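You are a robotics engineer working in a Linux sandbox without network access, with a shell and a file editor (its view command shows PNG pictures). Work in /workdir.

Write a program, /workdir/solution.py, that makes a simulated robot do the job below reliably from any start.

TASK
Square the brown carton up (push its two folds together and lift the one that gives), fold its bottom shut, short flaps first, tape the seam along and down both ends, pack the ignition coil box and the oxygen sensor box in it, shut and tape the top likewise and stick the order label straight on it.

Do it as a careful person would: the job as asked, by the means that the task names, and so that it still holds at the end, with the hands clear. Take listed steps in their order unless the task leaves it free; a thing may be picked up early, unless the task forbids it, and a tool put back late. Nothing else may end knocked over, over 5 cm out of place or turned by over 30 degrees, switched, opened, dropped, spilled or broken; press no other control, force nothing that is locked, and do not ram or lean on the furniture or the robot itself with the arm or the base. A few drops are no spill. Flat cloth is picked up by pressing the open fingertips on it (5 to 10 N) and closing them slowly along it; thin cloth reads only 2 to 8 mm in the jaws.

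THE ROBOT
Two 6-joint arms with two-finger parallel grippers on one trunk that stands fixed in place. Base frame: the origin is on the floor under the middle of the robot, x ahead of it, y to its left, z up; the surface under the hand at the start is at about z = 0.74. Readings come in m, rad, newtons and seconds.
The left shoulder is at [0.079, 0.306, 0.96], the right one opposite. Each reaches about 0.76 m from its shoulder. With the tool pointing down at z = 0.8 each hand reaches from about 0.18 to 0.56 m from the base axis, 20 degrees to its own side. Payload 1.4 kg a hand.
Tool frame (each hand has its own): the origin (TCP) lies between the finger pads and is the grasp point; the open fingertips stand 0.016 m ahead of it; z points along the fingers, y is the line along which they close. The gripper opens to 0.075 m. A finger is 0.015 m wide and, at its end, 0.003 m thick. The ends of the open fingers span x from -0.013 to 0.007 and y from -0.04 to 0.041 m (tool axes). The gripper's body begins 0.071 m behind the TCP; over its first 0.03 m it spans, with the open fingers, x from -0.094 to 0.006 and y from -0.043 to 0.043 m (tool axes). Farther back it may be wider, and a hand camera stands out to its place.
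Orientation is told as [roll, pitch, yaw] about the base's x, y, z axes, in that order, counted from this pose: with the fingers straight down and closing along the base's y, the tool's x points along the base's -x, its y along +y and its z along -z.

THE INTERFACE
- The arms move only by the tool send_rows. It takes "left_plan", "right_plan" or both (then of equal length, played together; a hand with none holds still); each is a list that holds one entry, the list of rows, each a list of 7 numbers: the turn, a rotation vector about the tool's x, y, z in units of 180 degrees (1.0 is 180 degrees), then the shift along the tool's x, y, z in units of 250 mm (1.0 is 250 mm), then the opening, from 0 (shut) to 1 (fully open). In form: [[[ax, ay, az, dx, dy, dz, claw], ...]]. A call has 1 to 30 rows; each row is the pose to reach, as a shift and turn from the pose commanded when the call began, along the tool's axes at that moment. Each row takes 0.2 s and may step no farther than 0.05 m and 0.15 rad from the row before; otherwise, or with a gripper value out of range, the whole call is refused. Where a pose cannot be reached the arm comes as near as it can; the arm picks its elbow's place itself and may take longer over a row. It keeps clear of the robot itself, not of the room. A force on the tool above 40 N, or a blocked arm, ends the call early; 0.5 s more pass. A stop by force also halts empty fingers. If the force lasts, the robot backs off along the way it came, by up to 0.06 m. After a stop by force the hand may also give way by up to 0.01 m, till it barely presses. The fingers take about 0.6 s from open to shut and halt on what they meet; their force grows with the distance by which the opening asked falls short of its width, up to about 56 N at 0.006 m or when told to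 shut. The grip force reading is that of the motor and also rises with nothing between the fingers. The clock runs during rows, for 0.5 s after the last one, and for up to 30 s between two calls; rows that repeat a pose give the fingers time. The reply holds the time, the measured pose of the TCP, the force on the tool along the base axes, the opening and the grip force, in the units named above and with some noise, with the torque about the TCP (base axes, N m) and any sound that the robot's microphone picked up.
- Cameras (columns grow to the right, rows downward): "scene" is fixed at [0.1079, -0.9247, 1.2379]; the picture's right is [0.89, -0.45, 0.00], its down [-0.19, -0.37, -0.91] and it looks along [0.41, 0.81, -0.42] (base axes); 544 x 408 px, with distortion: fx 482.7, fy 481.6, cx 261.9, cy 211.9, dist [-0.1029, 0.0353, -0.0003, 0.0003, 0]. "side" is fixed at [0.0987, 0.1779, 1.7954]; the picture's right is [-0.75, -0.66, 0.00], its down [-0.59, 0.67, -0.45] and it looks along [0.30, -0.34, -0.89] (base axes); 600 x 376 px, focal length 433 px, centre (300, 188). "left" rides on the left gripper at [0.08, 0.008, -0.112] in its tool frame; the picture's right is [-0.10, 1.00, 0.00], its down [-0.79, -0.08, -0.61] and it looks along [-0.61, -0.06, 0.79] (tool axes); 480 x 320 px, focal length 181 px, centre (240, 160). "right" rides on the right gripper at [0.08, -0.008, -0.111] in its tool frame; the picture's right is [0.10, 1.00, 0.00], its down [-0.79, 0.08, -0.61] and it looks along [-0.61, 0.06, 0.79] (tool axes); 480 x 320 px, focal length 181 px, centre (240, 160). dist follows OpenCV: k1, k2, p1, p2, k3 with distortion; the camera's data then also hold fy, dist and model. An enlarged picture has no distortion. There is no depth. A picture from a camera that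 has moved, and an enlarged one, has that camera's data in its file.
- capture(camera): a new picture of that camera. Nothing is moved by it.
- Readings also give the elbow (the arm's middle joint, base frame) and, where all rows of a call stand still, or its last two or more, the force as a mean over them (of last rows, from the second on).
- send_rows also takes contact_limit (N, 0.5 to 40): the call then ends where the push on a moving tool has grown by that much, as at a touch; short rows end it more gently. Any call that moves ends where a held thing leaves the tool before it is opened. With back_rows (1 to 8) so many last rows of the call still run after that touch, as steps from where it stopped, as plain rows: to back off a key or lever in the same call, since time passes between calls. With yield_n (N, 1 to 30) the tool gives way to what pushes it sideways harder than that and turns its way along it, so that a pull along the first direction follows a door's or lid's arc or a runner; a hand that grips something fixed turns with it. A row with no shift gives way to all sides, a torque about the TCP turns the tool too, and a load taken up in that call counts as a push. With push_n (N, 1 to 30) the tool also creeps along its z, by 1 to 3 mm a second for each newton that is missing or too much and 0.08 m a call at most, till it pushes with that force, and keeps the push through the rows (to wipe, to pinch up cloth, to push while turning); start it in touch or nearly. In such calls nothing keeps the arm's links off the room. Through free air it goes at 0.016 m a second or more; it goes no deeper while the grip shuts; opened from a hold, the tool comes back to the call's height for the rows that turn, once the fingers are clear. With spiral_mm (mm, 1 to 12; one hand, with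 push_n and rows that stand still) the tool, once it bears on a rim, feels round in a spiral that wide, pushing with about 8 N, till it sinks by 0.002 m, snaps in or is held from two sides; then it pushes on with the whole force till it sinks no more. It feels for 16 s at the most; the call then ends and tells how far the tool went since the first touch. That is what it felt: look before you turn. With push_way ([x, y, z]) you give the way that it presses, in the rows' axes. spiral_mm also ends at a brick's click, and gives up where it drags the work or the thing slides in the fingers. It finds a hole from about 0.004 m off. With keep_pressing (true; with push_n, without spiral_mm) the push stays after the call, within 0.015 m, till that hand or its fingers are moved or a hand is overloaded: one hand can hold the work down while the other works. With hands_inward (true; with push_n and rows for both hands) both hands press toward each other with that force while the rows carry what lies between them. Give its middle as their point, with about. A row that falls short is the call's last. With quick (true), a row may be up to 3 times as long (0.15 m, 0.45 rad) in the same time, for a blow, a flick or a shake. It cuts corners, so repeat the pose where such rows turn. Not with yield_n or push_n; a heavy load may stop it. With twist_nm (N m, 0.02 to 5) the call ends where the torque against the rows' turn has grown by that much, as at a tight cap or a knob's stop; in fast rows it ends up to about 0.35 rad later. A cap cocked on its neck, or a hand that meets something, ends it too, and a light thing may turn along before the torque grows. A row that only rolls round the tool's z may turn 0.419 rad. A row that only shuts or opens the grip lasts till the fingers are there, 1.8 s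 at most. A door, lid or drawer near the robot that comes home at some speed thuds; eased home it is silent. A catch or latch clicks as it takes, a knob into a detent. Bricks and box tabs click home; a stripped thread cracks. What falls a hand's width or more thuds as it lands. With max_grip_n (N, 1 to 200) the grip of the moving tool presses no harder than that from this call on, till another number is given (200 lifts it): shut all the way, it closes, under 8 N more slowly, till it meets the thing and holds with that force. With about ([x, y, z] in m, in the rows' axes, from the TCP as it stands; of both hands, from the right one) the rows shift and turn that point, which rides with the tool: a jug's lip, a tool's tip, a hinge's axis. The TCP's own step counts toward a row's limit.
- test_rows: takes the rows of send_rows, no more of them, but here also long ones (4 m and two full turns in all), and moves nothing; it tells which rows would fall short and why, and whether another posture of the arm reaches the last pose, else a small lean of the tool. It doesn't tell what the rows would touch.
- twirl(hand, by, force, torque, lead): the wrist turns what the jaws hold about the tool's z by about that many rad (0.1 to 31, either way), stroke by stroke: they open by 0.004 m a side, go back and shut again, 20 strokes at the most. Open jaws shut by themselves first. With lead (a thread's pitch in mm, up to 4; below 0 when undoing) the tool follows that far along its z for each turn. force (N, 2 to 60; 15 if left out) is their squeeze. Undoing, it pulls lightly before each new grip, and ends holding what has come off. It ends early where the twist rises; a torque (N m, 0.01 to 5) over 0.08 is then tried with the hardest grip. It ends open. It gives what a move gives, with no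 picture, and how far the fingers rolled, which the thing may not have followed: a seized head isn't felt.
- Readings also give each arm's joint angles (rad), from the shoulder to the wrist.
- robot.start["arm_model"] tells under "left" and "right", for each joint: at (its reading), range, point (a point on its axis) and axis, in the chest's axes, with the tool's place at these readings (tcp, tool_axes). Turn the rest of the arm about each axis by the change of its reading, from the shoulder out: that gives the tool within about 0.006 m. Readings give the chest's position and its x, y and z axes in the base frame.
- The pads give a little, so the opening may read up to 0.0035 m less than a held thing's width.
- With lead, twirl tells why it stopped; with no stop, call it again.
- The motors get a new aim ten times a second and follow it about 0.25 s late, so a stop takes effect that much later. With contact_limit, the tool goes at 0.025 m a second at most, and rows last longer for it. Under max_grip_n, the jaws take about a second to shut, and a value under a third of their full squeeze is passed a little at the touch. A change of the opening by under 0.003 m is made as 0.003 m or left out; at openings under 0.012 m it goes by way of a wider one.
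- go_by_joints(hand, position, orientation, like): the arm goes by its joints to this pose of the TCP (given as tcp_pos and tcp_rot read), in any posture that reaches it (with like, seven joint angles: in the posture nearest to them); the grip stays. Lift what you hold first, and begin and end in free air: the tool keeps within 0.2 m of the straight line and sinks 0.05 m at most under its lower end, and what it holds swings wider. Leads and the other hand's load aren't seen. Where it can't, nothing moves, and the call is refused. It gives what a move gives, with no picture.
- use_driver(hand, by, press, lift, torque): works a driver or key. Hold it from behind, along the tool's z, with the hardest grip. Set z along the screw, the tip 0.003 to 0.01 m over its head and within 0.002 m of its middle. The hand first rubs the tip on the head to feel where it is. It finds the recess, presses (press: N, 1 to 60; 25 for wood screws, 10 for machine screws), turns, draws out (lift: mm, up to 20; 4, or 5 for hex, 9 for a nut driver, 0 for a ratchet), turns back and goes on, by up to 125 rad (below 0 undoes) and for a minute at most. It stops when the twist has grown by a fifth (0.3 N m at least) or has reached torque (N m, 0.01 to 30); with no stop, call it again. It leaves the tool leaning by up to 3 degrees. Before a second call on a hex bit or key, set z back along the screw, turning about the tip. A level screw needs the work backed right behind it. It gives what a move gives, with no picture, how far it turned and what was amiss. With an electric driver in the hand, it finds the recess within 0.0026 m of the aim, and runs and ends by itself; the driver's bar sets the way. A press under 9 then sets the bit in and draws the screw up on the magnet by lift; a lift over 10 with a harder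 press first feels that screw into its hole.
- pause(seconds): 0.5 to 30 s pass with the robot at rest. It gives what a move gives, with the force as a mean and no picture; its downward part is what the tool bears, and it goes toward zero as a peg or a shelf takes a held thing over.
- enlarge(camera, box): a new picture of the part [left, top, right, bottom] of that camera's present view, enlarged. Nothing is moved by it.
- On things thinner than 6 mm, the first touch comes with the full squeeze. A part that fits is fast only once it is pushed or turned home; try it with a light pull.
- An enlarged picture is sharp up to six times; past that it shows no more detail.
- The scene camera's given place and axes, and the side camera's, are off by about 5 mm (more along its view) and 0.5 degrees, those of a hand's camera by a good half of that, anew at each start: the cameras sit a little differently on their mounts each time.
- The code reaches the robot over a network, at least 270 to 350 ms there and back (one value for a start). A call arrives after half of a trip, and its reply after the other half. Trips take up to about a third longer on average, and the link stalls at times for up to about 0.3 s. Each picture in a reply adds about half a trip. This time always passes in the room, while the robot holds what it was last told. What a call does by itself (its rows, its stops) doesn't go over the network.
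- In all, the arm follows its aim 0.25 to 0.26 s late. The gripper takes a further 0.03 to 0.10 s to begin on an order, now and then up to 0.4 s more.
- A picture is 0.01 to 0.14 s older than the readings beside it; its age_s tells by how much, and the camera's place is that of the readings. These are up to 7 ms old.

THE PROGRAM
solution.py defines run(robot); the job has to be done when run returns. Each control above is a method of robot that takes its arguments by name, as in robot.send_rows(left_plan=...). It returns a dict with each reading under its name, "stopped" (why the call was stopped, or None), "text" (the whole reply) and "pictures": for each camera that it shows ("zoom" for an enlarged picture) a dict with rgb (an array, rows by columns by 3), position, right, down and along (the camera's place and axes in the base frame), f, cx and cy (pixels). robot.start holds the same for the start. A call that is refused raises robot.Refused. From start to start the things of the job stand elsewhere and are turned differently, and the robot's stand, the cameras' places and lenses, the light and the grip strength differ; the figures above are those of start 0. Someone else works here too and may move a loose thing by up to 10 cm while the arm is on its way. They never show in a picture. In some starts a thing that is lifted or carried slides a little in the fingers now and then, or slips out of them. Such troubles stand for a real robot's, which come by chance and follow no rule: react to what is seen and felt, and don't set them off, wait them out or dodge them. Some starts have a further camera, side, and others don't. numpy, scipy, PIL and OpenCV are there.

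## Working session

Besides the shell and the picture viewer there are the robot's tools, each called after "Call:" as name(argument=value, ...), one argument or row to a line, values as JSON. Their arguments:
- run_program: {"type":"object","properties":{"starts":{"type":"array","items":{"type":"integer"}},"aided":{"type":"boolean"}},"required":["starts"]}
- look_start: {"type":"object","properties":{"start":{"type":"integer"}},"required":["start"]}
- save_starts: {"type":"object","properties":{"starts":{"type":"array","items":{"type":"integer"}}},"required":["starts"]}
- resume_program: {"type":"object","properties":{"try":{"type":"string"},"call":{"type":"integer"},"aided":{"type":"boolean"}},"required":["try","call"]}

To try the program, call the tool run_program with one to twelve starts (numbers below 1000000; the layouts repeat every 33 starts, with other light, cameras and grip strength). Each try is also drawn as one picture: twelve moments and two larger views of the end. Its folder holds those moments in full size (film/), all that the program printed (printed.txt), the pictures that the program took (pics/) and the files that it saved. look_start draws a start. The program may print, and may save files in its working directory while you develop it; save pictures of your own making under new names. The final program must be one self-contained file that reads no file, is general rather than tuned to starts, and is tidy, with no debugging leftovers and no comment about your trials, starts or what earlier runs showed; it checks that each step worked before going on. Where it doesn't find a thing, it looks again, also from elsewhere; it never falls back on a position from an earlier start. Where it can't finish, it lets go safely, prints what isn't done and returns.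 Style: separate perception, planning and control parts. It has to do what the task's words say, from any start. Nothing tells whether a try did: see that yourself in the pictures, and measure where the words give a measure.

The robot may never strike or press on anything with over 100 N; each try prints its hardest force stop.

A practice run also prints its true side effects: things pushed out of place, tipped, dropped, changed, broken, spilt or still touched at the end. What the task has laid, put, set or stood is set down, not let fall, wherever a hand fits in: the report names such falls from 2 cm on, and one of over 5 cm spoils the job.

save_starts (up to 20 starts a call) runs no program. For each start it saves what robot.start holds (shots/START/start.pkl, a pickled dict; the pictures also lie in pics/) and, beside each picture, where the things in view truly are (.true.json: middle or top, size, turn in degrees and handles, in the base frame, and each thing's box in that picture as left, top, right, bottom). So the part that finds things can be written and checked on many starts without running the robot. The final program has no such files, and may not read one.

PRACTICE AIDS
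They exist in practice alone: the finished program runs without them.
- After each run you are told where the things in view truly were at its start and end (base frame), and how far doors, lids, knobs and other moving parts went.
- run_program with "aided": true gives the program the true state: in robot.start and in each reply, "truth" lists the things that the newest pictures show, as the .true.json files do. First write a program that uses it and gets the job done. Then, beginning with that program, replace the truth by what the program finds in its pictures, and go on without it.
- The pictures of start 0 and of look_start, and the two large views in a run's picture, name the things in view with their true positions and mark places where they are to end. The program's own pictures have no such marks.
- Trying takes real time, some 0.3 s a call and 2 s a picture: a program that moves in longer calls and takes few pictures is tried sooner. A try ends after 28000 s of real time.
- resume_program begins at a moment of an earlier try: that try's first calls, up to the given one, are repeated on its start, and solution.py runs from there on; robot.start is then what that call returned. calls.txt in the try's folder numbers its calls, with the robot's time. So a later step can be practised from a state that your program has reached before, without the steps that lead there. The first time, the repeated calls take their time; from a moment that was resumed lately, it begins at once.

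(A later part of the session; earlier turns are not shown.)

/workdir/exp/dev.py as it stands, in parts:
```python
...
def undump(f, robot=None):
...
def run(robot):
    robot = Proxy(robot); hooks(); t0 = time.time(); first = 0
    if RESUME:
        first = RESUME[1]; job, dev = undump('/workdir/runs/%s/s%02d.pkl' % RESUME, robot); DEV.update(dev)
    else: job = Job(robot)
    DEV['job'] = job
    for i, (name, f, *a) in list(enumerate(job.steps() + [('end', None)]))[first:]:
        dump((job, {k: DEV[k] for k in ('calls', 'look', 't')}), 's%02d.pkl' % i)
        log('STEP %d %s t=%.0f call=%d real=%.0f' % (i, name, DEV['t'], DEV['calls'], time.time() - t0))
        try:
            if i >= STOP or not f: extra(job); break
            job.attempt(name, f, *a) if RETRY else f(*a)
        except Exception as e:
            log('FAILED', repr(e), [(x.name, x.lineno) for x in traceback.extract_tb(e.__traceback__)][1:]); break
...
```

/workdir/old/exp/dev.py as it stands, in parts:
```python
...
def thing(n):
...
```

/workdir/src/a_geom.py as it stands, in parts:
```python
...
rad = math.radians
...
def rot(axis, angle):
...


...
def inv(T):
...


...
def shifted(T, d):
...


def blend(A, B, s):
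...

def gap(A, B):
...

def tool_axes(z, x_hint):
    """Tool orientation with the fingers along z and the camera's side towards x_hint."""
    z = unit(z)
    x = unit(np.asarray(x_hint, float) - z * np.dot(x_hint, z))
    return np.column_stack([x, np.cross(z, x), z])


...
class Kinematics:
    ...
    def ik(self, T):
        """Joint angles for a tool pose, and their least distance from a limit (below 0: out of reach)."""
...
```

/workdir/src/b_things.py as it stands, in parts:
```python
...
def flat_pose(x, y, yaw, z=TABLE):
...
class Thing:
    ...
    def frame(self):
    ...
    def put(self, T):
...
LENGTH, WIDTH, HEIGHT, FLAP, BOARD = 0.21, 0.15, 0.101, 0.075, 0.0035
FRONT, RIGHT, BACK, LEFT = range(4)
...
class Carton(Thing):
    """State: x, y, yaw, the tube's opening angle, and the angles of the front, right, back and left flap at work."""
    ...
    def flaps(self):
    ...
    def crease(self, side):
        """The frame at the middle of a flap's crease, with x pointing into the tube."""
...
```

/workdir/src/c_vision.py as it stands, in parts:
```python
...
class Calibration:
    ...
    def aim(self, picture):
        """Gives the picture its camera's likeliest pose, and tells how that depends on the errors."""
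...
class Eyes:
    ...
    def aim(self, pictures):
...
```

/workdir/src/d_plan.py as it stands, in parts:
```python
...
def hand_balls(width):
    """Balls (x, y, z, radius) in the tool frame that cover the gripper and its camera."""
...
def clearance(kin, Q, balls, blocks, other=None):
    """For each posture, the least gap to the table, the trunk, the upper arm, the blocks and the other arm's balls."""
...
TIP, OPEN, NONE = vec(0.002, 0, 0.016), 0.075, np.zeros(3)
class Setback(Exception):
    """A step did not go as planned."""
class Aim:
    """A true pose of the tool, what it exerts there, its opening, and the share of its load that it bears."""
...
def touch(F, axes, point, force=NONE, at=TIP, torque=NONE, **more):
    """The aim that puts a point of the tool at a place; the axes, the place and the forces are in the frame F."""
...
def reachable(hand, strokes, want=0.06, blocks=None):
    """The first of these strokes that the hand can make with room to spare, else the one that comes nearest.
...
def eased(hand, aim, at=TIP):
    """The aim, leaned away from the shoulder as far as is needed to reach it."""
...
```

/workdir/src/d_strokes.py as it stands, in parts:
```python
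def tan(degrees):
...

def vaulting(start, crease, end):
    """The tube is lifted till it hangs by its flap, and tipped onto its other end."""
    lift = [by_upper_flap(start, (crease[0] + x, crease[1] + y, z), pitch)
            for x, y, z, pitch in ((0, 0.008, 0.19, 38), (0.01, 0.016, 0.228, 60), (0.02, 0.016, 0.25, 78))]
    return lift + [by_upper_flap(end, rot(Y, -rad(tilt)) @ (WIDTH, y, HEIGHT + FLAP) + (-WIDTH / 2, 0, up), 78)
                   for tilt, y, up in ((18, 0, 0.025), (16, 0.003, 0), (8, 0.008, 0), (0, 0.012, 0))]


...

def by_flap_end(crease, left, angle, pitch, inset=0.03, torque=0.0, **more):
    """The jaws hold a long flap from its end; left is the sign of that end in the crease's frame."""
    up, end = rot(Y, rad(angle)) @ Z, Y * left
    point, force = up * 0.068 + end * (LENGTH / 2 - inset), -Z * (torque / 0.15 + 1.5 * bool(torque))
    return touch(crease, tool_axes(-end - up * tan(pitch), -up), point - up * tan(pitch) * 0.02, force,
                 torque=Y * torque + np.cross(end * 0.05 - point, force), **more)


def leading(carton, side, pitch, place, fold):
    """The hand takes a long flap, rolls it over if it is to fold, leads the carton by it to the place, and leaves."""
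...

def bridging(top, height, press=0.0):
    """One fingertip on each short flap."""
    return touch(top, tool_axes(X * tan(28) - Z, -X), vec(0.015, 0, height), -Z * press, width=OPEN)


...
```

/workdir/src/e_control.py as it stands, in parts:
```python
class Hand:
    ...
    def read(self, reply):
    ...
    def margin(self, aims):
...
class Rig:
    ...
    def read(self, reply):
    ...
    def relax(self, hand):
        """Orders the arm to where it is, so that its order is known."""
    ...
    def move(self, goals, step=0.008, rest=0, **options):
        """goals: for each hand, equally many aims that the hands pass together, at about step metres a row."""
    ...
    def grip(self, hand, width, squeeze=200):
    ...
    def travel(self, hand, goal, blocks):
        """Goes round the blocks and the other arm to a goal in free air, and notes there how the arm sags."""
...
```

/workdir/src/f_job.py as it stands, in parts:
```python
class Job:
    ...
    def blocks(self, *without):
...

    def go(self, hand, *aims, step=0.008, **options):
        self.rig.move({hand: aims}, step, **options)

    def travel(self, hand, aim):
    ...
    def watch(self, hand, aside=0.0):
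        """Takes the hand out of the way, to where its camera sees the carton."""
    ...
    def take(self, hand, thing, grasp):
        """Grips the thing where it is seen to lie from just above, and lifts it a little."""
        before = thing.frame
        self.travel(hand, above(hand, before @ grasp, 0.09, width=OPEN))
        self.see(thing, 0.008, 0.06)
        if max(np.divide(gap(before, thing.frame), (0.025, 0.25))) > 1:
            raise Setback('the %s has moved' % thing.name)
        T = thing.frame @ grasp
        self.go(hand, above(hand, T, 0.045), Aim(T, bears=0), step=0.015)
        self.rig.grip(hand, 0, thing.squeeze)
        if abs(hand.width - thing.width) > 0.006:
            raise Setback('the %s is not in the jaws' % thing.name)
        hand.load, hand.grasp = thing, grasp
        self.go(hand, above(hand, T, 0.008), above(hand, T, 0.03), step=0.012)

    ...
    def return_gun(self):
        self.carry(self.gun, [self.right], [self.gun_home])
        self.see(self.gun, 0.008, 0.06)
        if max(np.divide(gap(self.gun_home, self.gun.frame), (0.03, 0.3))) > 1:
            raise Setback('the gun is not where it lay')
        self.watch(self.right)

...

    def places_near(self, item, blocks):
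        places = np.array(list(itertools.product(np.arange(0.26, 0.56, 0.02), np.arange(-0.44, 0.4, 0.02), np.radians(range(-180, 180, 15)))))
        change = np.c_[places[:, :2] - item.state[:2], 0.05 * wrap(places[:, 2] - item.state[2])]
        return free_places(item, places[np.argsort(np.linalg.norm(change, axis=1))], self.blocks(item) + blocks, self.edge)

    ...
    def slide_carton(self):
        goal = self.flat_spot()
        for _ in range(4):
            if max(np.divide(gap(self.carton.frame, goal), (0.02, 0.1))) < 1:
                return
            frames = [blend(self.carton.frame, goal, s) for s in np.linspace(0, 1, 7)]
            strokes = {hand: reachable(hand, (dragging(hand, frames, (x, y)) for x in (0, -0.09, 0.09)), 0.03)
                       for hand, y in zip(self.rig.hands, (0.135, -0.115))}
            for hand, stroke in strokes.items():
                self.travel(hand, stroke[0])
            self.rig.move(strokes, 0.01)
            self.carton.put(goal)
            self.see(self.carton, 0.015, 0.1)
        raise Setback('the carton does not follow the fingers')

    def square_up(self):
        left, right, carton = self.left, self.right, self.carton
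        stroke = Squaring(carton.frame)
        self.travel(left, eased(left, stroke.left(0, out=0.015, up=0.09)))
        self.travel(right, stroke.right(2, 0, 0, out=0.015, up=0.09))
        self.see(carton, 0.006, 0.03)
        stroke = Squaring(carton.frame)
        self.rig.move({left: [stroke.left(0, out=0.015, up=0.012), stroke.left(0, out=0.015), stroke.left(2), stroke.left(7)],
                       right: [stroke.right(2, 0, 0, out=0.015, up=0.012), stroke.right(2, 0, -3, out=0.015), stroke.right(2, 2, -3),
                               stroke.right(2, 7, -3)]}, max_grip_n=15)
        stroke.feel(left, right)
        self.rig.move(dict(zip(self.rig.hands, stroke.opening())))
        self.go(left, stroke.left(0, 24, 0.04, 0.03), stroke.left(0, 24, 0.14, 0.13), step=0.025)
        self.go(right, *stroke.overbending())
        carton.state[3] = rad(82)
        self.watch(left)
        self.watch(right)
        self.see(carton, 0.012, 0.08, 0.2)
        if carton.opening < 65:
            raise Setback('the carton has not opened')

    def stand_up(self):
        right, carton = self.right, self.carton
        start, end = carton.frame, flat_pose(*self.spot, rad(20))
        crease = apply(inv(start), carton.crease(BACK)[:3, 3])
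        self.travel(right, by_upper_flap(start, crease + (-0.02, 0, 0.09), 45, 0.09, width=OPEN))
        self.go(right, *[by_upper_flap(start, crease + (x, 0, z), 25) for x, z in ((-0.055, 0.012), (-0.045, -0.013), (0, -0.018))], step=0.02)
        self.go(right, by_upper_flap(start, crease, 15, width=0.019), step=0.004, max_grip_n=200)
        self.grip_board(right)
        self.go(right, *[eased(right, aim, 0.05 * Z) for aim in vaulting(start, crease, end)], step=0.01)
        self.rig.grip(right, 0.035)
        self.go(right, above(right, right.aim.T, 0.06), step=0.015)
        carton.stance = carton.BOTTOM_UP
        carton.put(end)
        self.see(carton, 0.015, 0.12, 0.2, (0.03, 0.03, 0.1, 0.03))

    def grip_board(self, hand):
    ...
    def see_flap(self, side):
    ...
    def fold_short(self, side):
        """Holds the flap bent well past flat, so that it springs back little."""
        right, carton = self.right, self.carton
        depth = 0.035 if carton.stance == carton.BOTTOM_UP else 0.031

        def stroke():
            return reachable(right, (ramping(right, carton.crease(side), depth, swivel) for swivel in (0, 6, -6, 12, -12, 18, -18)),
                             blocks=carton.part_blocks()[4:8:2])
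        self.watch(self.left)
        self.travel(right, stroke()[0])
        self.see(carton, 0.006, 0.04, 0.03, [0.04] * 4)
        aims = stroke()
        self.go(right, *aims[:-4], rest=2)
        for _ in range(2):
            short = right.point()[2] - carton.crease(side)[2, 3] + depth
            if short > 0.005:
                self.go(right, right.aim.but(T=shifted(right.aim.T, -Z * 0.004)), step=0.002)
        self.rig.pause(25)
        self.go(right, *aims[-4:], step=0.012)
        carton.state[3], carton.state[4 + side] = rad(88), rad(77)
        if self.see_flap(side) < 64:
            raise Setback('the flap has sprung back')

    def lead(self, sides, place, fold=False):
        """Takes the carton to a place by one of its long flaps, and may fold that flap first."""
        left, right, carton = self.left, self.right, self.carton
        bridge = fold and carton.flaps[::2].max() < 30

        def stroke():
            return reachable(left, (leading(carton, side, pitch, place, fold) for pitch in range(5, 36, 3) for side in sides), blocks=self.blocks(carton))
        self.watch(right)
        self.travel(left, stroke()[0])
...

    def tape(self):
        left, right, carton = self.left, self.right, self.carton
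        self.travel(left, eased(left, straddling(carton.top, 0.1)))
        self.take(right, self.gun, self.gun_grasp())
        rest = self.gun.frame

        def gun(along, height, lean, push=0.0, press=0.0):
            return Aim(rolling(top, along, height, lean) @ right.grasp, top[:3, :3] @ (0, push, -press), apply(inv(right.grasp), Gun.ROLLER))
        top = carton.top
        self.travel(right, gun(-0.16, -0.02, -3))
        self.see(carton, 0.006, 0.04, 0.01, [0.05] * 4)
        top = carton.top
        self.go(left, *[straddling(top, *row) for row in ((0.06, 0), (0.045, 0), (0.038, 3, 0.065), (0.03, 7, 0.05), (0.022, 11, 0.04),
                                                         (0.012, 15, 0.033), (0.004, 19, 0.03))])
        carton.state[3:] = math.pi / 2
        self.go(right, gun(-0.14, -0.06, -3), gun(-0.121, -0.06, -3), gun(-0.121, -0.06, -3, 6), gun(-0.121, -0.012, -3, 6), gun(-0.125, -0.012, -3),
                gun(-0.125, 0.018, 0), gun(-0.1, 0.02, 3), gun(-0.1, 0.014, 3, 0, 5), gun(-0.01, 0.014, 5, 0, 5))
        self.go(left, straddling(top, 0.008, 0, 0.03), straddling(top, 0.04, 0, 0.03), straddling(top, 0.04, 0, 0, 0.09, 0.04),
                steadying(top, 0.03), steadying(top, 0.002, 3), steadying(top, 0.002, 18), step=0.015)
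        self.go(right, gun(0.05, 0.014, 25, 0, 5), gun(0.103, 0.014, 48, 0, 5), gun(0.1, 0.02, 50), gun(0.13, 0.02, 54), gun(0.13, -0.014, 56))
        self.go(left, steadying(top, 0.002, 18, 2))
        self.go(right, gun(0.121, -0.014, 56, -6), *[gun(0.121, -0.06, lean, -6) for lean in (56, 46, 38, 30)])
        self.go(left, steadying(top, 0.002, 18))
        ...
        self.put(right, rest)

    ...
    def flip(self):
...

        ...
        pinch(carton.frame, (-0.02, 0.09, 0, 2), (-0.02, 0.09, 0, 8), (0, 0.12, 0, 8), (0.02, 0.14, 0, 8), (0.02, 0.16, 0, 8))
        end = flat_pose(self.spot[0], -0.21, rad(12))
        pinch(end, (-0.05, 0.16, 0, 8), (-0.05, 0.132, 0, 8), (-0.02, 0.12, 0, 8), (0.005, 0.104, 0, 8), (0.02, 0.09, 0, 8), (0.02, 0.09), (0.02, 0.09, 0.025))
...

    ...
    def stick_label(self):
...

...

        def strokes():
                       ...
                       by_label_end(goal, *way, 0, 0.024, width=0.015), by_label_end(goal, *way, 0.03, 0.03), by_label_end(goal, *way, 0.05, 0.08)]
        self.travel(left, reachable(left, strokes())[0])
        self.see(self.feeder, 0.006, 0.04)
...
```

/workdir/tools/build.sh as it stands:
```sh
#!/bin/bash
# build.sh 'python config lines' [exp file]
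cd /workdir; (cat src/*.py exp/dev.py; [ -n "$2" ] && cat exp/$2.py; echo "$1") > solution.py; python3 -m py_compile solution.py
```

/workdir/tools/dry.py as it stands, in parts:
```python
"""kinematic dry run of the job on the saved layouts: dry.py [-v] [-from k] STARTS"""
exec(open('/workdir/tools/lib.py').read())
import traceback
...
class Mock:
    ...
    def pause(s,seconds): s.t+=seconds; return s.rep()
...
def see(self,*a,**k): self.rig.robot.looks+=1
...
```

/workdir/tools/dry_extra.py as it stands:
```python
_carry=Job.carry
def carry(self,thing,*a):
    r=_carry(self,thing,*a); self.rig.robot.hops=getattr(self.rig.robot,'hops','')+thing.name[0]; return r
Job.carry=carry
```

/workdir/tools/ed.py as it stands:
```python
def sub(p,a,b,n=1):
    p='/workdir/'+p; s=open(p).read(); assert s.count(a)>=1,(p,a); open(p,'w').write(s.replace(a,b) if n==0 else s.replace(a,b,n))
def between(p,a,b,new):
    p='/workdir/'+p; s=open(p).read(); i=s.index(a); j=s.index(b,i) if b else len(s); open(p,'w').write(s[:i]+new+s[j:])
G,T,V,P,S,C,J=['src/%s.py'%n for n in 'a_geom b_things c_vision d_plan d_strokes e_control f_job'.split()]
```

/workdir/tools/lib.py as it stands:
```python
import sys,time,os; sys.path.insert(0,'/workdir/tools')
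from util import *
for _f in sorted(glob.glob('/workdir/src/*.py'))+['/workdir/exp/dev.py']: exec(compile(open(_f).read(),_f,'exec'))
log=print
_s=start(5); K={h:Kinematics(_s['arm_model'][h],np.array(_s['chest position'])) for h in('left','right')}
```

Call:
resume_program(
  try="059_start13",
  call=260,
  aided=true,
)

```text
start 13: the program ran to its end; ended at 839 s after 35 calls; force stops 0; side effects: none; picture: runs/060_start13/film.png
truly, at the start (base frame, m): brown carton middle [0.407, -0.147, 0.742], turned -106.0 degrees; ignition coil box middle [0.535, 0.071, 0.762], turned -91.0 degrees; brown carton inside top [0.364, -0.134, 0.818], turned -106.0 degrees; oxygen sensor box middle [0.316, 0.153, 0.76], turned 83.0 degrees; order label middle [0.425, 0.237, 0.815], turned -83.0 degrees; brown carton front bottom flap middle [0.322, -0.122, 0.742], turned to 0.0 degrees (shut 90.0, open 0.0); brown carton left bottom flap middle [0.334, -0.094, 0.748], turned to 0.0 degrees (shut 90.0, open 0.0); brown carton left wall middle [0.416, -0.118, 0.748], turned to 2.0 degrees (shut 90.0, open 0.0); brown carton back wall middle [0.365, -0.291, 0.751], turned to 178.0 degrees (shut 90.0, open 0.0); brown carton back bottom flap middle [0.28, -0.266, 0.751], turned to 0.0 degrees (shut 90.0, open 0.0); brown carton front top flap middle [0.492, -0.172, 0.742], turned to 0.0 degrees (shut 90.0, open 0.0); brown carton left top flap middle [0.497, -0.142, 0.748], turned to 0.0 degrees (shut 90.0, open 0.0); brown carton back top flap middle [0.45, -0.316, 0.751], turned to 0.0 degrees (shut 90.0, open 0.0); label feeder middle [0.458, 0.241, 0.777], turned -83.0 degrees; red tape gun middle [0.473, -0.476, 0.769], turned -15.0 degrees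; leaflet middle [0.723, -0.099, 0.873], turned -89.0 degrees
truly, at the end (base frame, m): brown carton middle [0.468, -0.056, 0.792], turned -39.0 degrees; ignition coil box middle [0.415, -0.151, 0.773], turned -39.0 degrees; brown carton inside top [0.42, -0.116, 0.748], turned -39.0 degrees; oxygen sensor box middle [0.464, -0.085, 0.767], turned -39.0 degrees; order label middle [0.425, 0.237, 0.815], turned -83.0 degrees; brown carton left top flap middle [0.367, -0.073, 0.842], turned to 85.7 degrees (shut 90.0, open 0.0); brown carton left wall middle [0.337, -0.049, 0.792], turned to 89.1 degrees (shut 90.0, open 0.0); brown carton front top flap middle [0.456, -0.07, 0.877], turned to 28.5 degrees (shut 90.0, open 0.0); brown carton back top flap middle [0.39, -0.156, 0.87], turned to 44.2 degrees (shut 90.0, open 0.0); brown carton front bottom flap middle [0.444, -0.086, 0.742], turned to 90.0 degrees (shut 90.0, open 0.0); brown carton back wall middle [0.373, -0.177, 0.792], turned to 90.9 degrees (shut 90.0, open 0.0); brown carton back bottom flap middle [0.397, -0.147, 0.742], turned to 90.0 degrees (shut 90.0, open 0.0); brown carton right top flap middle [0.474, -0.16, 0.841], turned to 87.3 degrees (shut 90.0, open 0.0); brown carton right bottom flap middle [0.474, -0.16, 0.745], turned to 89.7 degrees (shut 90.0, open 0.0); label feeder middle [0.458, 0.241, 0.777], turned -83.0 degrees; brown carton right wall middle [0.503, -0.184, 0.792], turned to 89.1 degrees (shut 90.0, open 0.0)
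truly, parts that move: brown carton front bottom flap turns from 90 (shut) to 0 (open) degrees: 0 at the start, 0 to 90.2 on the way, 90 at the end; brown carton left bottom flap turns from 90 (shut) to 0 (open) degrees: 0 at the start, 0 to 90 on the way, 89.7 at the end; brown carton left wall turns from 90 (shut) to 0 (open) degrees: 2 at the start, 2 to 89.1 on the way, 89.1 at the end; brown carton back wall turns from 90 (shut) to 0 (open) degrees: 178 at the start, 90.9 to 178 on the way, 90.9 at the end; brown carton back bottom flap turns from 90 (shut) to 0 (open) degrees: 0 at the start, 0 to 90.3 on the way, 90 at the end; brown carton front top flap turns from 90 (shut) to 0 (open) degrees: 0 at the start, 0 to 51.9 on the way, 28.5 at the end; brown carton left top flap turns from 90 (shut) to 0 (open) degrees: 0 at the start, 0 to 121.2 on the way, 85.7 at the end; brown carton back top flap turns from 90 (shut) to 0 (open) degrees: 0 at the start, -1.3 to 77.5 on the way, 44.2 at the end
```

```bash
cd /workdir && cat runs/060_start13/log.txt | cut -c1-180;  python3 tools/mont.py view/a.png 3 500 $(ls runs/060_start13/film/* | tail -3)
```

```text
STEP 17 fold the front top flap t=746 call=260 real=0
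    . 752 c261 watch:1369 |r [316 -284 1019] e[-17 4 -5] F[-0 0 -1] w74.5 C[476 -201 792] -78 t90 lw=89 rt=73 lt=73
    . 756 c262 lead:1557 |l [300 -87 905] e[3 2 -3] F[0 -0 1] w74.9 C[476 -201 792] -78 t90 lw=89 rt=73 lt=73
    . 760 c263 lead:1559 |r [410 -208 939] e[-5 3 -4] F[0 0 0] w74.5 C[476 -201 792] -78 t90 lw=89 rt=73 lt=73
  m37 ok carton [398 -217] [12.3 90.9 -1.1 76.1 0.9 73.2] E[-3 1 0] 0 t90 lw=89 rt=73 lt=73 | le63/63 ri79/80 si42/43 x9
    . 764 c267 lead:1562 |l [307 -163 910] e[1 -2 2] F[-2 2 1] w74.9 C[476 -201 792] -78 t90 lw=89 rt=73 lt=73
    . 766 c268 grip_board:1518 |l [307 -163 907] e[1 -1 -1] F[0 2 1] w2.7 C[476 -201 792] -78 t90 lw=89 rt=73 lt=73
    . 770 c269 lead:1565 |r [411 -215 833] e[-1 -1 -6] F[-0 1 3] w74.5 C[476 -201 792] -78 t90 lw=89 rt=96 lt=96
    . 773 c270 lead:1567 |l [342 -155 899] e[1 -1 1] F[-0 -0 4] w2.7 C[477 -201 792] -79 t90 lw=89 rt=96 bt=31 lt=95
    . 775 c271 lead:1571 |r [405 -215 946] e[-8 -1 -6] F[-1 -0 -1] w74.5 C[477 -201 792] -79 t90 lw=89 rt=87 bt=31 lt=83
    . 778 c272 watch:1369 |r [322 -285 1023] e[-11 4 -1] F[-0 -0 -1] w74.5 C[477 -201 792] -79 t90 lw=89 rt=87 bt=31 lt=83
    . 781 c273 lead:1574 |l [371 -148 857] e[2 0 -1] F[1 -1 4] w2.7 C[477 -200 792] -78 t90 lw=89 rt=89 bt=78 lt=89
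    . 796 c275 lead:1576 |l [356 -84 887] e[-5 -3 -2] F[1 -1 -1] w2.3 C[483 -120 792] -72 t90 lw=89 rt=88 bt=45 lt=85
    . 798 c276 lead:1577 |l [358 -82 887] e[-3 -1 -2] F[2 -1 -1] w21.5 C[483 -120 792] -72 t90 lw=89 rt=88 bt=44 lt=85
    . 800 c277 lead:1578 |l [337 -16 889] e[-0 -1 -0] F[1 -1 -3] w21.5 C[483 -120 792] -72 t90 lw=89 rt=88 bt=44 lt=85
  m38 ok carton [407 -143] [18.2 91.3 44.7 88.0 0.5 85.2] E[-3 3 0] 0 t90 lw=89 rt=88 bt=44 lt=85 | le77/80 ri74/74 sc84/84 x3
STEP 18 fold the back top flap t=800 call=280 real=137
    . 806 c281 lead:1557 |l [433 21 898] e[-0 0 1] F[-2 1 -2] w74.9 C[483 -120 792] -72 t90 lw=89 rt=88 bt=44 lt=85
  m39 ok carton [405 -143] [18.3 91.4 44.5 89.1 0.3 85.2] E[-5 2 0] 0 t90 lw=89 rt=88 bt=44 lt=85 | le85/87 ri75/75 sc83/83 x3
    . 810 c285 lead:1562 |l [455 -47 899] e[1 -1 2] F[-2 2 0] w74.9 C[483 -120 792] -72 t90 lw=89 rt=88 bt=44 lt=85
    . 812 c286 grip_board:1518 |l [454 -47 898] e[1 -1 2] F[-1 0 -0] w2.3 C[483 -120 792] -72 t90 lw=89 rt=88 bt=44 lt=85
    . 815 c287 lead:1567 |l [427 -57 892] e[1 -2 4] F[-0 -1 3] w2.7 C[483 -121 792] -72 t90 lw=89 ft=32 rt=87 bt=44 lt=86
    . 818 c288 lead:1574 |l [398 -91 911] e[-5 -29 56] F[-6 3 19] w3.1 C[494 -156 859] -77 t112 lw=89 ft=52 rt=87 bt=44 lt=88
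    . 834 c290 lead:1576 |l [380 -37 886] e[2 -10 5] F[0 0 1] w2.3 C[468 -56 792] -39 t90 lw=89 ft=42 rt=87 bt=44 lt=87
    . 836 c291 lead:1577 |l [381 -31 888] e[3 -4 7] F[-0 0 1] w21.5 C[468 -56 792] -39 t90 lw=89 ft=31 rt=87 bt=44 lt=86
    . 837 c292 lead:1578 |l [326 16 886] e[3 1 5] F[1 -1 -1] w21.5 C[468 -56 792] -39 t90 lw=89 ft=28 rt=87 bt=44 lt=86
  m40 ok carton [415 -115] [51.3 91.0 45.1 88.5 28.9 85.1] E[-5 1 0] 0 t90 lw=89 ft=28 rt=87 bt=44 lt=86 | le69/88 ri80/81 sc101/101 x1
FAILED Setback('the flap has sprung back') [('fold_long', 1586)]
```

View /workdir/view/a.png

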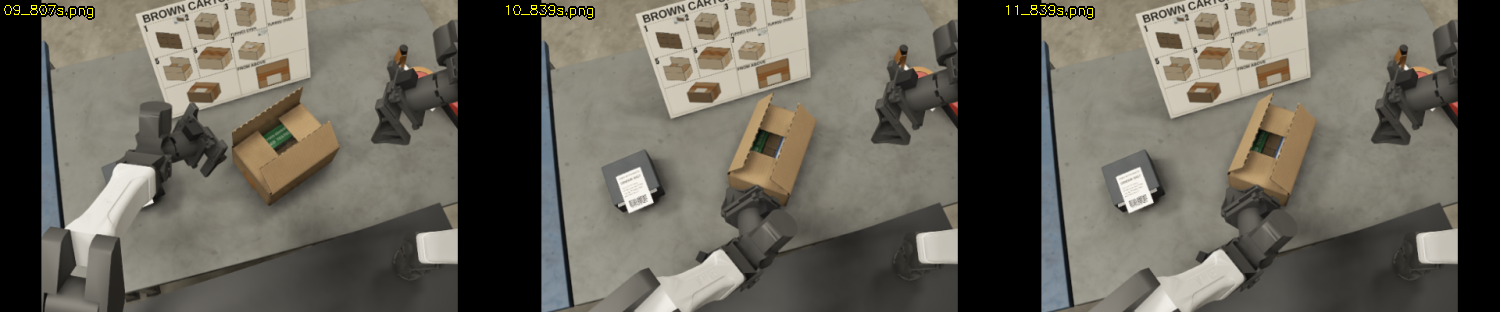

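```bash
cd /workdir
python3 - <<'E'
exec(open('tools/ed.py').read())
sub('exp/dev.py',"DEV.update(dev)\n","DEV.update(dev)\n        job.rig.read(robot.start); [job.rig.relax(h) for h in job.rig.hands]\n")
E
cat > /tmp/rp.py <<'E'
exec(open('/workdir/tools/lib.py').read())
job,_=undump('/workdir/runs/060_start13/s18.pkl'); L=job.left; c=job.carton; kin=L.kin
for stance in (1,2):
 c.stance=stance
 for side in (FRONT,BACK):
  for pl in ((.40,-.21,12),(.40,-.14,12),(.415,-.14,20),(.445,-.17,20),(.415,-.14,30),(.415,-.105,40),(.415,-.105,52),(.415,-.08,20)):
    c.put(flat_pose(pl[0],pl[1],rad(pl[2]))); c.state[4:]=0; out=[]
    for p in range(0,36,5):
        S=leading(c,side,p,c.frame,True)
        out.append('%5.2f/%-3.0f'%(L.margin(S),1000*clearance(kin,[kin.ik(a.T)[0] for a in S],hand_balls(0)[14:],[]).min()))
    print(stance,side,'%-20s'%str(pl),*out)
E
python3 /tmp/rp.py
```

```text
1 0 (0.4, -0.21, 12)      0.26/75   0.41/84   0.49/91   0.50/97   0.42/105  0.34/113  0.28/122  0.22/132
1 0 (0.4, -0.14, 12)      0.21/75   0.30/84   0.40/91   0.37/97   0.29/105  0.23/113  0.18/122  0.15/132
1 0 (0.415, -0.14, 20)    0.18/59   0.27/67   0.35/74   0.44/82   0.44/90   0.36/99   0.29/109  0.23/119
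1 0 (0.445, -0.17, 20)    0.24/84   0.38/92   0.45/98   0.54/104  0.47/110  0.39/118  0.31/127  0.25/136
1 0 (0.415, -0.14, 30)    0.14/33   0.20/41   0.27/50   0.34/59   0.42/69   0.51/80   0.49/91   0.41/101
1 0 (0.415, -0.105, 40)   0.04/21   0.10/32   0.16/41   0.23/49   0.30/58   0.37/67   0.46/76   0.55/86 
1 0 (0.415, -0.105, 52)   0.02/21   0.07/32   0.12/41   0.18/46   0.23/50   0.29/55   0.36/61   0.43/67 
1 0 (0.415, -0.08, 20)    0.11/59   0.19/67   0.29/74   0.38/82   0.31/90   0.24/99   0.19/109  0.16/119
1 2 (0.4, -0.21, 12)      0.24/80   0.28/76   0.31/74   0.35/73   0.39/72   0.43/73   0.48/74   0.53/76 
1 2 (0.4, -0.14, 12)      0.10/75   0.14/72   0.18/70   0.22/69   0.26/69   0.30/70   0.35/72   0.39/74 
1 2 (0.415, -0.14, 20)    0.10/65   0.14/63   0.19/63   0.23/64   0.28/66   0.33/68   0.38/70   0.43/73 
1 2 (0.445, -0.17, 20)    0.22/86   0.25/83   0.29/80   0.33/79   0.38/79   0.42/80   0.47/82   0.53/84 
1 2 (0.415, -0.14, 30)    0.09/49   0.14/50   0.19/53   0.24/56   0.30/60   0.36/64   0.42/68   0.49/72 
1 2 (0.415, -0.105, 40)   0.02/41   0.08/45   0.14/50   0.21/54   0.28/59   0.35/64   0.43/66   0.52/68 
1 2 (0.415, -0.105, 52)   0.07/41   0.14/45   0.21/51   0.29/55   0.38/58   0.48/60   0.52/63   0.45/66 
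1 2 (0.415, -0.08, 20)   -0.01/60   0.03/60   0.07/60   0.12/61   0.17/63   0.22/66   0.27/68   0.32/72 
2 0 (0.4, -0.21, 12)     -0.05/62   0.13/68   0.30/70   0.39/69   0.42/70   0.34/72   0.28/76   0.22/82 
2 0 (0.4, -0.14, 12)     -0.16/59   0.08/68   0.18/70   0.29/69   0.29/70   0.23/72   0.18/76   0.15/82 
2 0 (0.415, -0.14, 20)   -0.23/42  -0.02/47   0.12/48   0.21/47   0.32/48   0.36/51   0.29/56   0.23/62 
2 0 (0.445, -0.17, 20)   -0.10/63   0.09/74   0.25/78   0.34/77   0.45/77   0.39/79   0.31/83   0.25/83 
2 0 (0.415, -0.14, 30)   -0.34/4   -0.15/7    0.01/7    0.09/5    0.17/8    0.27/15   0.38/24   0.41/35 
2 0 (0.415, -0.105, 40)  -0.51/-27 -0.31/-26 -0.15/-27 -0.08/-20  0.00/-12  0.09/-3   0.18/8    0.29/18 
2 0 (0.415, -0.105, 52)  -0.45/-49 -0.27/-42 -0.21/-32 -0.15/-24 -0.09/-16 -0.02/-7   0.05/1    0.13/9  
2 0 (0.415, -0.08, 20)   -0.31/42  -0.07/47   0.03/48   0.15/47   0.27/48   0.24/51   0.19/56   0.16/62 
2 2 (0.4, -0.21, 12)     -0.08/47   0.04/38   0.07/30   0.10/24   0.14/19   0.19/15   0.24/13   0.29/13 
2 2 (0.4, -0.14, 12)     -0.19/40  -0.15/30  -0.12/23  -0.09/17  -0.05/12  -0.01/9    0.04/8    0.09/8  
2 2 (0.415, -0.14, 20)   -0.26/25  -0.15/17  -0.11/11  -0.07/7   -0.02/5    0.03/4    0.09/5    0.15/6  
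2 2 (0.445, -0.17, 20)   -0.12/55   0.01/47   0.04/40   0.08/34   0.12/30   0.17/28   0.23/27   0.28/27 
2 2 (0.415, -0.14, 30)   -0.37/-5  -0.21/-9  -0.11/-12 -0.05/-12  0.01/-10  0.08/-7   0.15/-4   0.23/0  
2 2 (0.415, -0.105, 40)  -0.53/-29 -0.33/-27 -0.18/-23 -0.11/-19 -0.03/-14  0.06/-9   0.15/-4   0.25/1  
2 2 (0.415, -0.105, 52)  -0.44/-33 -0.22/-28 -0.07/-23  0.02/-17  0.12/-14  0.23/-11  0.36/-8   0.45/-5 
2 2 (0.415, -0.08, 20)   -0.34/18  -0.32/10  -0.29/5   -0.25/1   -0.20/-1  -0.15/-1  -0.09/0   -0.03/2  
```

```bash
cd /workdir && python3 - <<'E'
exec(open('tools/ed.py').read())
between(S,'def by_flap_end(','def bridging(','''def by_flap_end(crease, angle, pitch, torque=0.0, out=0.0, **more):
    """The jaws hold a long flap from its left end, so lightly set in that they miss the flap opposite."""
    up, end = rot(Y, rad(angle)) @ Z, Y * np.sign(crease[:3, 1] @ (-0.5, 1, 0))
    point, force = up * 0.068 + end * (LENGTH / 2 - 0.029 + 0.0004 * pitch + out), -Z * (torque / 0.15 + 1.5 * bool(torque))
    return touch(crease, tool_axes(-end - up * tan(pitch), -up), point - up * tan(pitch) * 0.02, force,
                 torque=Y * torque + np.cross(end * 0.05 - point, force), **more)


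def onto_flap(crease, angle, pitch):
    return [by_flap_end(crease, angle, pitch, out=0.065, width=OPEN if angle < 25 else 0.03), by_flap_end(crease, angle, pitch)]


def rolling_over(crease, angle, pitch):
    """A long flap is rolled nearly flat, and back to where it will rest."""
    rolls = ((15, 0.2), (32, 0.4), (45, 0.5), (60, 0.55), (70, 0.55), (77, 0.55), (45, 0))
    return onto_flap(crease, angle, pitch) + [by_flap_end(crease, max(a, angle), pitch, torque) for a, torque in rolls]


def leading(crease, angle, pitch, shift):
    return onto_flap(crease, angle, pitch) + [by_flap_end(blend(crease, shift @ crease, s), angle, pitch) for s in (1 / 3, 2 / 3, 1)]


''')
between(J,'    def lead(','    def tape(','''    def take_flap(self, strokes):
        """The left jaws take a long flap; strokes(pitch) gives the choices. Gives what remains of the stroke."""
        def stroke():
            return reachable(self.left, (s for pitch in range(5, 33, 3) for s in strokes(pitch)), 0.05, self.blocks(self.carton))
        self.travel(self.left, stroke()[0])
        self.see(self.carton, 0.006, 0.04, 0.03, [0.04] * 4)
        aims = stroke()
        self.go(self.left, *aims[:2], step=0.015, within=0.015)
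        self.grip_board(self.left)
        return aims[2:]

    def leave_flap(self):
        self.rig.grip(self.left, 0.022)
        self.go(self.left, Aim(shifted(self.left.aim.T, self.carton.frame[:3, :3] @ (0, 0.065, 0.015))), step=0.015)

    def lead_carton(self, place, shift=0.04, turn=12):
        """Leads the carton to the place by a long flap, unless it is about there."""
        carton = self.carton
        for _ in range(3):
            if near(carton.frame, place, shift, turn):
                return
            self.watch(self.right)
            self.go(self.left, *self.take_flap(lambda pitch: [leading(carton.crease(side), carton.flaps[side], pitch, place @ inv(carton.frame))
                                                              for side in (BACK, FRONT)]))
            carton.put(place)
            self.leave_flap()
            self.see(carton, 0.01, 0.08, 0.06, [0.05] * 4)
        raise Setback('the carton does not follow the hand')

    def fold_long(self, side):
        """While the first long flap passes over the short ones, the right hand holds them down."""
        left, right, carton = self.left, self.right, self.carton
        self.lead_carton(self.work_place())
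        if side == FRONT:
            self.travel(right, bridging(carton.top, 0.1))
        aims = self.take_flap(lambda pitch: [rolling_over(carton.crease(side), carton.flaps[side], pitch)])
        if side == FRONT:
            self.go(right, bridging(carton.top, 0.025), bridging(carton.top, -0.002, 2))
            self.go(left, *aims[:2], within=0.015)
            self.go(right, bridging(carton.top, 0.11), step=0.015)
            self.watch(right)
        self.go(left, *aims[1:4], within=0.015)
        self.go(left, *aims[4:-1])
        self.rig.pause(10)
        self.go(left, aims[-1])
        self.leave_flap()
        carton.state[[3, 4 + RIGHT, 4 + LEFT, 4 + side]] = np.radians((89, 87, 87, 44))
        if self.see_flap(side) < 35:
            raise Setback('the flap has sprung back')

''')
sub(J,'''    def go(self, hand, *aims, step=0.008, **options):
        self.rig.move({hand: aims}, step, **options)
''','''    def go(self, hand, *aims, step=0.008, within=1.0, **options):
        self.rig.move({hand: aims}, step, **options)
        if gap(hand.pose, hand.aim.T)[0] > within:
            raise Setback('something holds the %s hand back' % hand.side)
''')
sub(J,'''        left, right, carton = self.left, self.right, self.carton
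        self.travel(left, eased(left, straddling''','''        left, right, carton = self.left, self.right, self.carton
        self.lead_carton(flat_pose(self.spot[0], -0.105, rad(52)), 0.018, 4)
        self.travel(left, eased(left, straddling''')
sub(J,'''    def places_near(''','''    def work_place(self, upright=False):
        return flat_pose(self.spot[0], -0.215, rad(12)) if upright or self.carton.stance == Carton.UPRIGHT else flat_pose(*self.spot, rad(20))

    def places_near(''')
sub(J,"end = flat_pose(self.spot[0], -0.21, rad(12))","end = shifted(self.work_place(upright=True), 0.008 * X)")
sub(J,"start, end = carton.frame, flat_pose(*self.spot, rad(20))","start, end = carton.frame, self.work_place()")
sub(J,"vaulting(start, crease, end)","vaulting(start, crease, shifted(end, (0.015, -0.015, 0)))")
sub(J,'''        self.watch(self.left)
        self.travel(right, stroke()[0])
        self.see(carton, 0.006, 0.04, 0.03, [0.04] * 4)
        aims = stroke()''','''        self.lead_carton(self.work_place())
        self.watch(self.left)
        self.travel(right, stroke()[0])
        self.see(carton, 0.006, 0.04, 0.03, [0.04] * 4)
        aims = stroke()''')
sub(J,"max(np.divide(gap(before, thing.frame), (0.025, 0.25))) > 1","not near(before, thing.frame, 0.025, 14)")
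sub(J,"max(np.divide(gap(self.gun_home, self.gun.frame), (0.03, 0.3))) > 1","not near(self.gun_home, self.gun.frame, 0.03, 17)")
sub(J,"max(np.divide(gap(self.carton.frame, goal), (0.02, 0.1))) < 1","near(self.carton.frame, goal, 0.02, 6)")
sub(G,'''def tool_axes(''','''def near(A, B, shift, degrees):
    return np.all(np.less(gap(A, B), (shift, rad(degrees))))


def tool_axes(''')
E
python3 tools/dry.py -v 13 17 2>&1 | tail -22 | cut -c1-400
```

```text
       line 79 self.go(hand, above(hand, T, 0.045), Aim(T, bears=0), step=0.015) obstl=0.007
       line 80 self.rig.grip(hand, 0, thing.squeeze) obstl=0.007
       line 79 self.go(hand, above(hand, T, 0.045), Aim(T, bears=0), step=0.015) obstl=0.006
       line 80 self.rig.grip(hand, 0, thing.squeeze) obstl=0.006
       line 374 self.go(left, *stroke[:3]) obstl=-0.009
       line 375 self.rig.grip(left, 0) obstl=-0.009
       line 376 self.go(left, *stroke[3:6], step=0.012) obstl=-0.001
       line 378 self.go(left, *stroke[7:], step=0.006) bodyl=0.008
13 0.415 tioit 241 calls 42 looks 915 s cpu 23 | 2 make_room obstl=0.007 (1s) | 14 pack obstl=0.006 (3s) | 20 stick_label obstl=-0.009 bodyl=0.008 (2s)
       line 162 self.travel(right, stroke.right(2, 0, 0, out=0.015, up=0.09)) mr=0.004
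       line 165 self.rig.move({left: [stroke.left(0, out=0.015, up=0.012), stroke.left mr=0.026
       line 240 self.go(self.left, Aim(shifted(self.left.aim.T, self.carton.frame[:3,  ml=-0.027
       line 280 self.travel(left, eased(left, straddling(carton.top, 0.1))) ml=-0.022
       line 374 self.go(left, *stroke[:3]) obstl=-0.010
       line 375 self.rig.grip(left, 0) obstl=-0.010
       line 376 self.go(left, *stroke[3:6], step=0.012) obstl=-0.002
       line 378 self.go(left, *stroke[7:], step=0.006) bodyl=-0.004
17 0.428 tiiot 244 calls 42 looks 919 s cpu 24 | 4 square_up mr=0.004 (0s) | 19 tape ml=-0.027 (2s) | 20 stick_label obstl=-0.010 bodyl=-0.004 (1s)
```

```bash
cd /workdir && python3 - <<'E'
exec(open('tools/ed.py').read())
sub(S,'''    return onto_flap(crease, angle, pitch) + [by_flap_end(crease, max(a, angle), pitch, torque) for a, torque in rolls]''',
'''    return [*onto_flap(crease, angle, pitch), *[by_flap_end(crease, max(a, angle), pitch, torque) for a, torque in rolls],
            by_flap_end(crease, 45, pitch, out=0.055)]''')
sub(S,'''    return onto_flap(crease, angle, pitch) + [by_flap_end(blend(crease, shift @ crease, s), angle, pitch) for s in (1 / 3, 2 / 3, 1)]''',
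'''    return [*onto_flap(crease, angle, pitch), *[by_flap_end(blend(crease, shift @ crease, s), angle, pitch) for s in (1 / 3, 2 / 3, 1)],
            by_flap_end(shifted(shift @ crease, 0.004 * Z), angle, pitch, out=0.055)]''')
sub(J,'''    def leave_flap(self):
        self.rig.grip(self.left, 0.022)
        self.go(self.left, Aim(shifted(self.left.aim.T, self.carton.frame[:3, :3] @ (0, 0.065, 0.015))), step=0.015)
''','''    def leave_flap(self, aims):
        self.go(self.left, *aims[:-1])
        self.rig.grip(self.left, 0.022)
        self.go(self.left, aims[-1], step=0.015)
''')
sub(J,'''            self.go(self.left, *self.take_flap(lambda pitch: [leading(carton.crease(side), carton.flaps[side], pitch, place @ inv(carton.frame))
                                                              for side in (BACK, FRONT)]))
            carton.put(place)
            self.leave_flap()
''','''            self.leave_flap(self.take_flap(lambda pitch: [leading(carton.crease(side), carton.flaps[side], pitch, place @ inv(carton.frame))
                                                          for side in (BACK, FRONT)]))
            carton.put(place)
''')
sub(J,'''        self.go(left, *aims[4:-1])
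        self.rig.pause(10)
        self.go(left, aims[-1])
        self.leave_flap()
''','''        self.go(left, *aims[4:-2])
        self.rig.pause(10)
        self.leave_flap(aims[-2:])
''')
sub(J,"reachable(left, strokes())","reachable(left, strokes(), blocks=self.blocks())",0)
E
python3 tools/dry.py -v 13 17 2>&1 | tail -22 | cut -c1-400; tools/build.sh "RESUME=('059_start13',17)" a && echo ok
```

```text
       line 79 self.go(hand, above(hand, T, 0.045), Aim(T, bears=0), step=0.015) obstl=0.007
       line 80 self.rig.grip(hand, 0, thing.squeeze) obstl=0.007
       line 79 self.go(hand, above(hand, T, 0.045), Aim(T, bears=0), step=0.015) obstl=0.006
       line 80 self.rig.grip(hand, 0, thing.squeeze) obstl=0.006
       line 373 self.go(left, *stroke[:3]) obstl=-0.005
       line 374 self.rig.grip(left, 0) obstl=-0.005
       line 375 self.go(left, *stroke[3:6], step=0.012) obstl=0.003
13 0.415 tioit 242 calls 42 looks 917 s cpu 24 | 2 make_room obstl=0.007 (1s) | 14 pack obstl=0.006 (3s) | 20 stick_label obstl=-0.005 (2s)
       line 162 self.travel(right, stroke.right(2, 0, 0, out=0.015, up=0.09)) mr=0.004
       line 165 self.rig.move({left: [stroke.left(0, out=0.015, up=0.012), stroke.left mr=0.026
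       line 373 self.go(left, *stroke[:3]) obstl=-0.006
       line 374 self.rig.grip(left, 0) obstl=-0.006
       line 375 self.go(left, *stroke[3:6], step=0.012) obstl=0.002
17 0.428 tiiot 244 calls 42 looks 922 s cpu 26 | 4 square_up mr=0.004 (0s) | 20 stick_label obstl=-0.006 (2s)
ok
```

Call:
resume_program(
  try="059_start13",
  call=260,
  aided=true,
)

```text
start 13: the program ran to its end; ended at 1048 s after 116 calls; force stops 0; side effects: none; picture: runs/061_start13/film.png
truly, at the start (base frame, m): brown carton middle [0.407, -0.147, 0.742], turned -106.0 degrees; ignition coil box middle [0.535, 0.071, 0.762], turned -91.0 degrees; brown carton inside top [0.364, -0.134, 0.818], turned -106.0 degrees; oxygen sensor box middle [0.316, 0.153, 0.76], turned 83.0 degrees; order label middle [0.425, 0.237, 0.815], turned -83.0 degrees; brown carton front bottom flap middle [0.322, -0.122, 0.742], turned to 0.0 degrees (shut 90.0, open 0.0); brown carton left bottom flap middle [0.334, -0.094, 0.748], turned to 0.0 degrees (shut 90.0, open 0.0); brown carton left wall middle [0.416, -0.118, 0.748], turned to 2.0 degrees (shut 90.0, open 0.0); brown carton back wall middle [0.365, -0.291, 0.751], turned to 178.0 degrees (shut 90.0, open 0.0); brown carton back bottom flap middle [0.28, -0.266, 0.751], turned to 0.0 degrees (shut 90.0, open 0.0); brown carton front top flap middle [0.492, -0.172, 0.742], turned to 0.0 degrees (shut 90.0, open 0.0); brown carton left top flap middle [0.497, -0.142, 0.748], turned to 0.0 degrees (shut 90.0, open 0.0); brown carton back top flap middle [0.45, -0.316, 0.751], turned to 0.0 degrees (shut 90.0, open 0.0); label feeder middle [0.458, 0.241, 0.777], turned -83.0 degrees; red tape gun middle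 [0.473, -0.476, 0.769], turned -15.0 degrees; leaflet middle [0.723, -0.099, 0.873], turned -89.0 degrees
truly, at the end (base frame, m): brown carton middle [0.467, -0.053, 0.792], turned -40.0 degrees; order label middle [0.389, -0.138, 0.845], turned -128.0 degrees; brown carton back top flap middle [0.394, -0.143, 0.843], turned to 90.2 degrees (shut 90.0, open 0.0); brown carton back wall middle [0.37, -0.172, 0.792], turned to 91.0 degrees (shut 90.0, open 0.0); brown carton right top flap middle [0.471, -0.157, 0.839], turned to 90.0 degrees (shut 90.0, open 0.0); brown carton left top flap middle [0.366, -0.068, 0.839], turned to 90.0 degrees (shut 90.0, open 0.0); brown carton front top flap middle [0.442, -0.082, 0.843], turned to 90.3 degrees (shut 90.0, open 0.0); brown carton right wall middle [0.5, -0.181, 0.792], turned to 89.0 degrees (shut 90.0, open 0.0); brown carton left wall middle [0.336, -0.044, 0.792], turned to 89.0 degrees (shut 90.0, open 0.0); red tape gun middle [0.467, -0.47, 0.769], turned -12.0 degrees; label feeder middle [0.458, 0.241, 0.777], turned -83.0 degrees
truly, parts that move: brown carton front bottom flap turns from 90 (shut) to 0 (open) degrees: 0 at the start, 0 to 90 on the way, 90 at the end; brown carton left bottom flap turns from 90 (shut) to 0 (open) degrees: 0 at the start, 0 to 89.7 on the way, 89.7 at the end; brown carton left wall turns from 90 (shut) to 0 (open) degrees: 2 at the start, 2 to 89 on the way, 89 at the end; brown carton back wall turns from 90 (shut) to 0 (open) degrees: 178 at the start, 91 to 178 on the way, 91 at the end; brown carton back bottom flap turns from 90 (shut) to 0 (open) degrees: 0 at the start, 0 to 90 on the way, 90 at the end; brown carton front top flap turns from 90 (shut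) to 0 (open) degrees: 0 at the start, 0 to 90.3 on the way, 90.3 at the end; brown carton left top flap turns from 90 (shut) to 0 (open) degrees: 0 at the start, 0 to 90.7 on the way, 90 at the end; brown carton back top flap turns from 90 (shut) to 0 (open) degrees: 0 at the start, -1.2 to 90.3 on the way, 90.2 at the end
```

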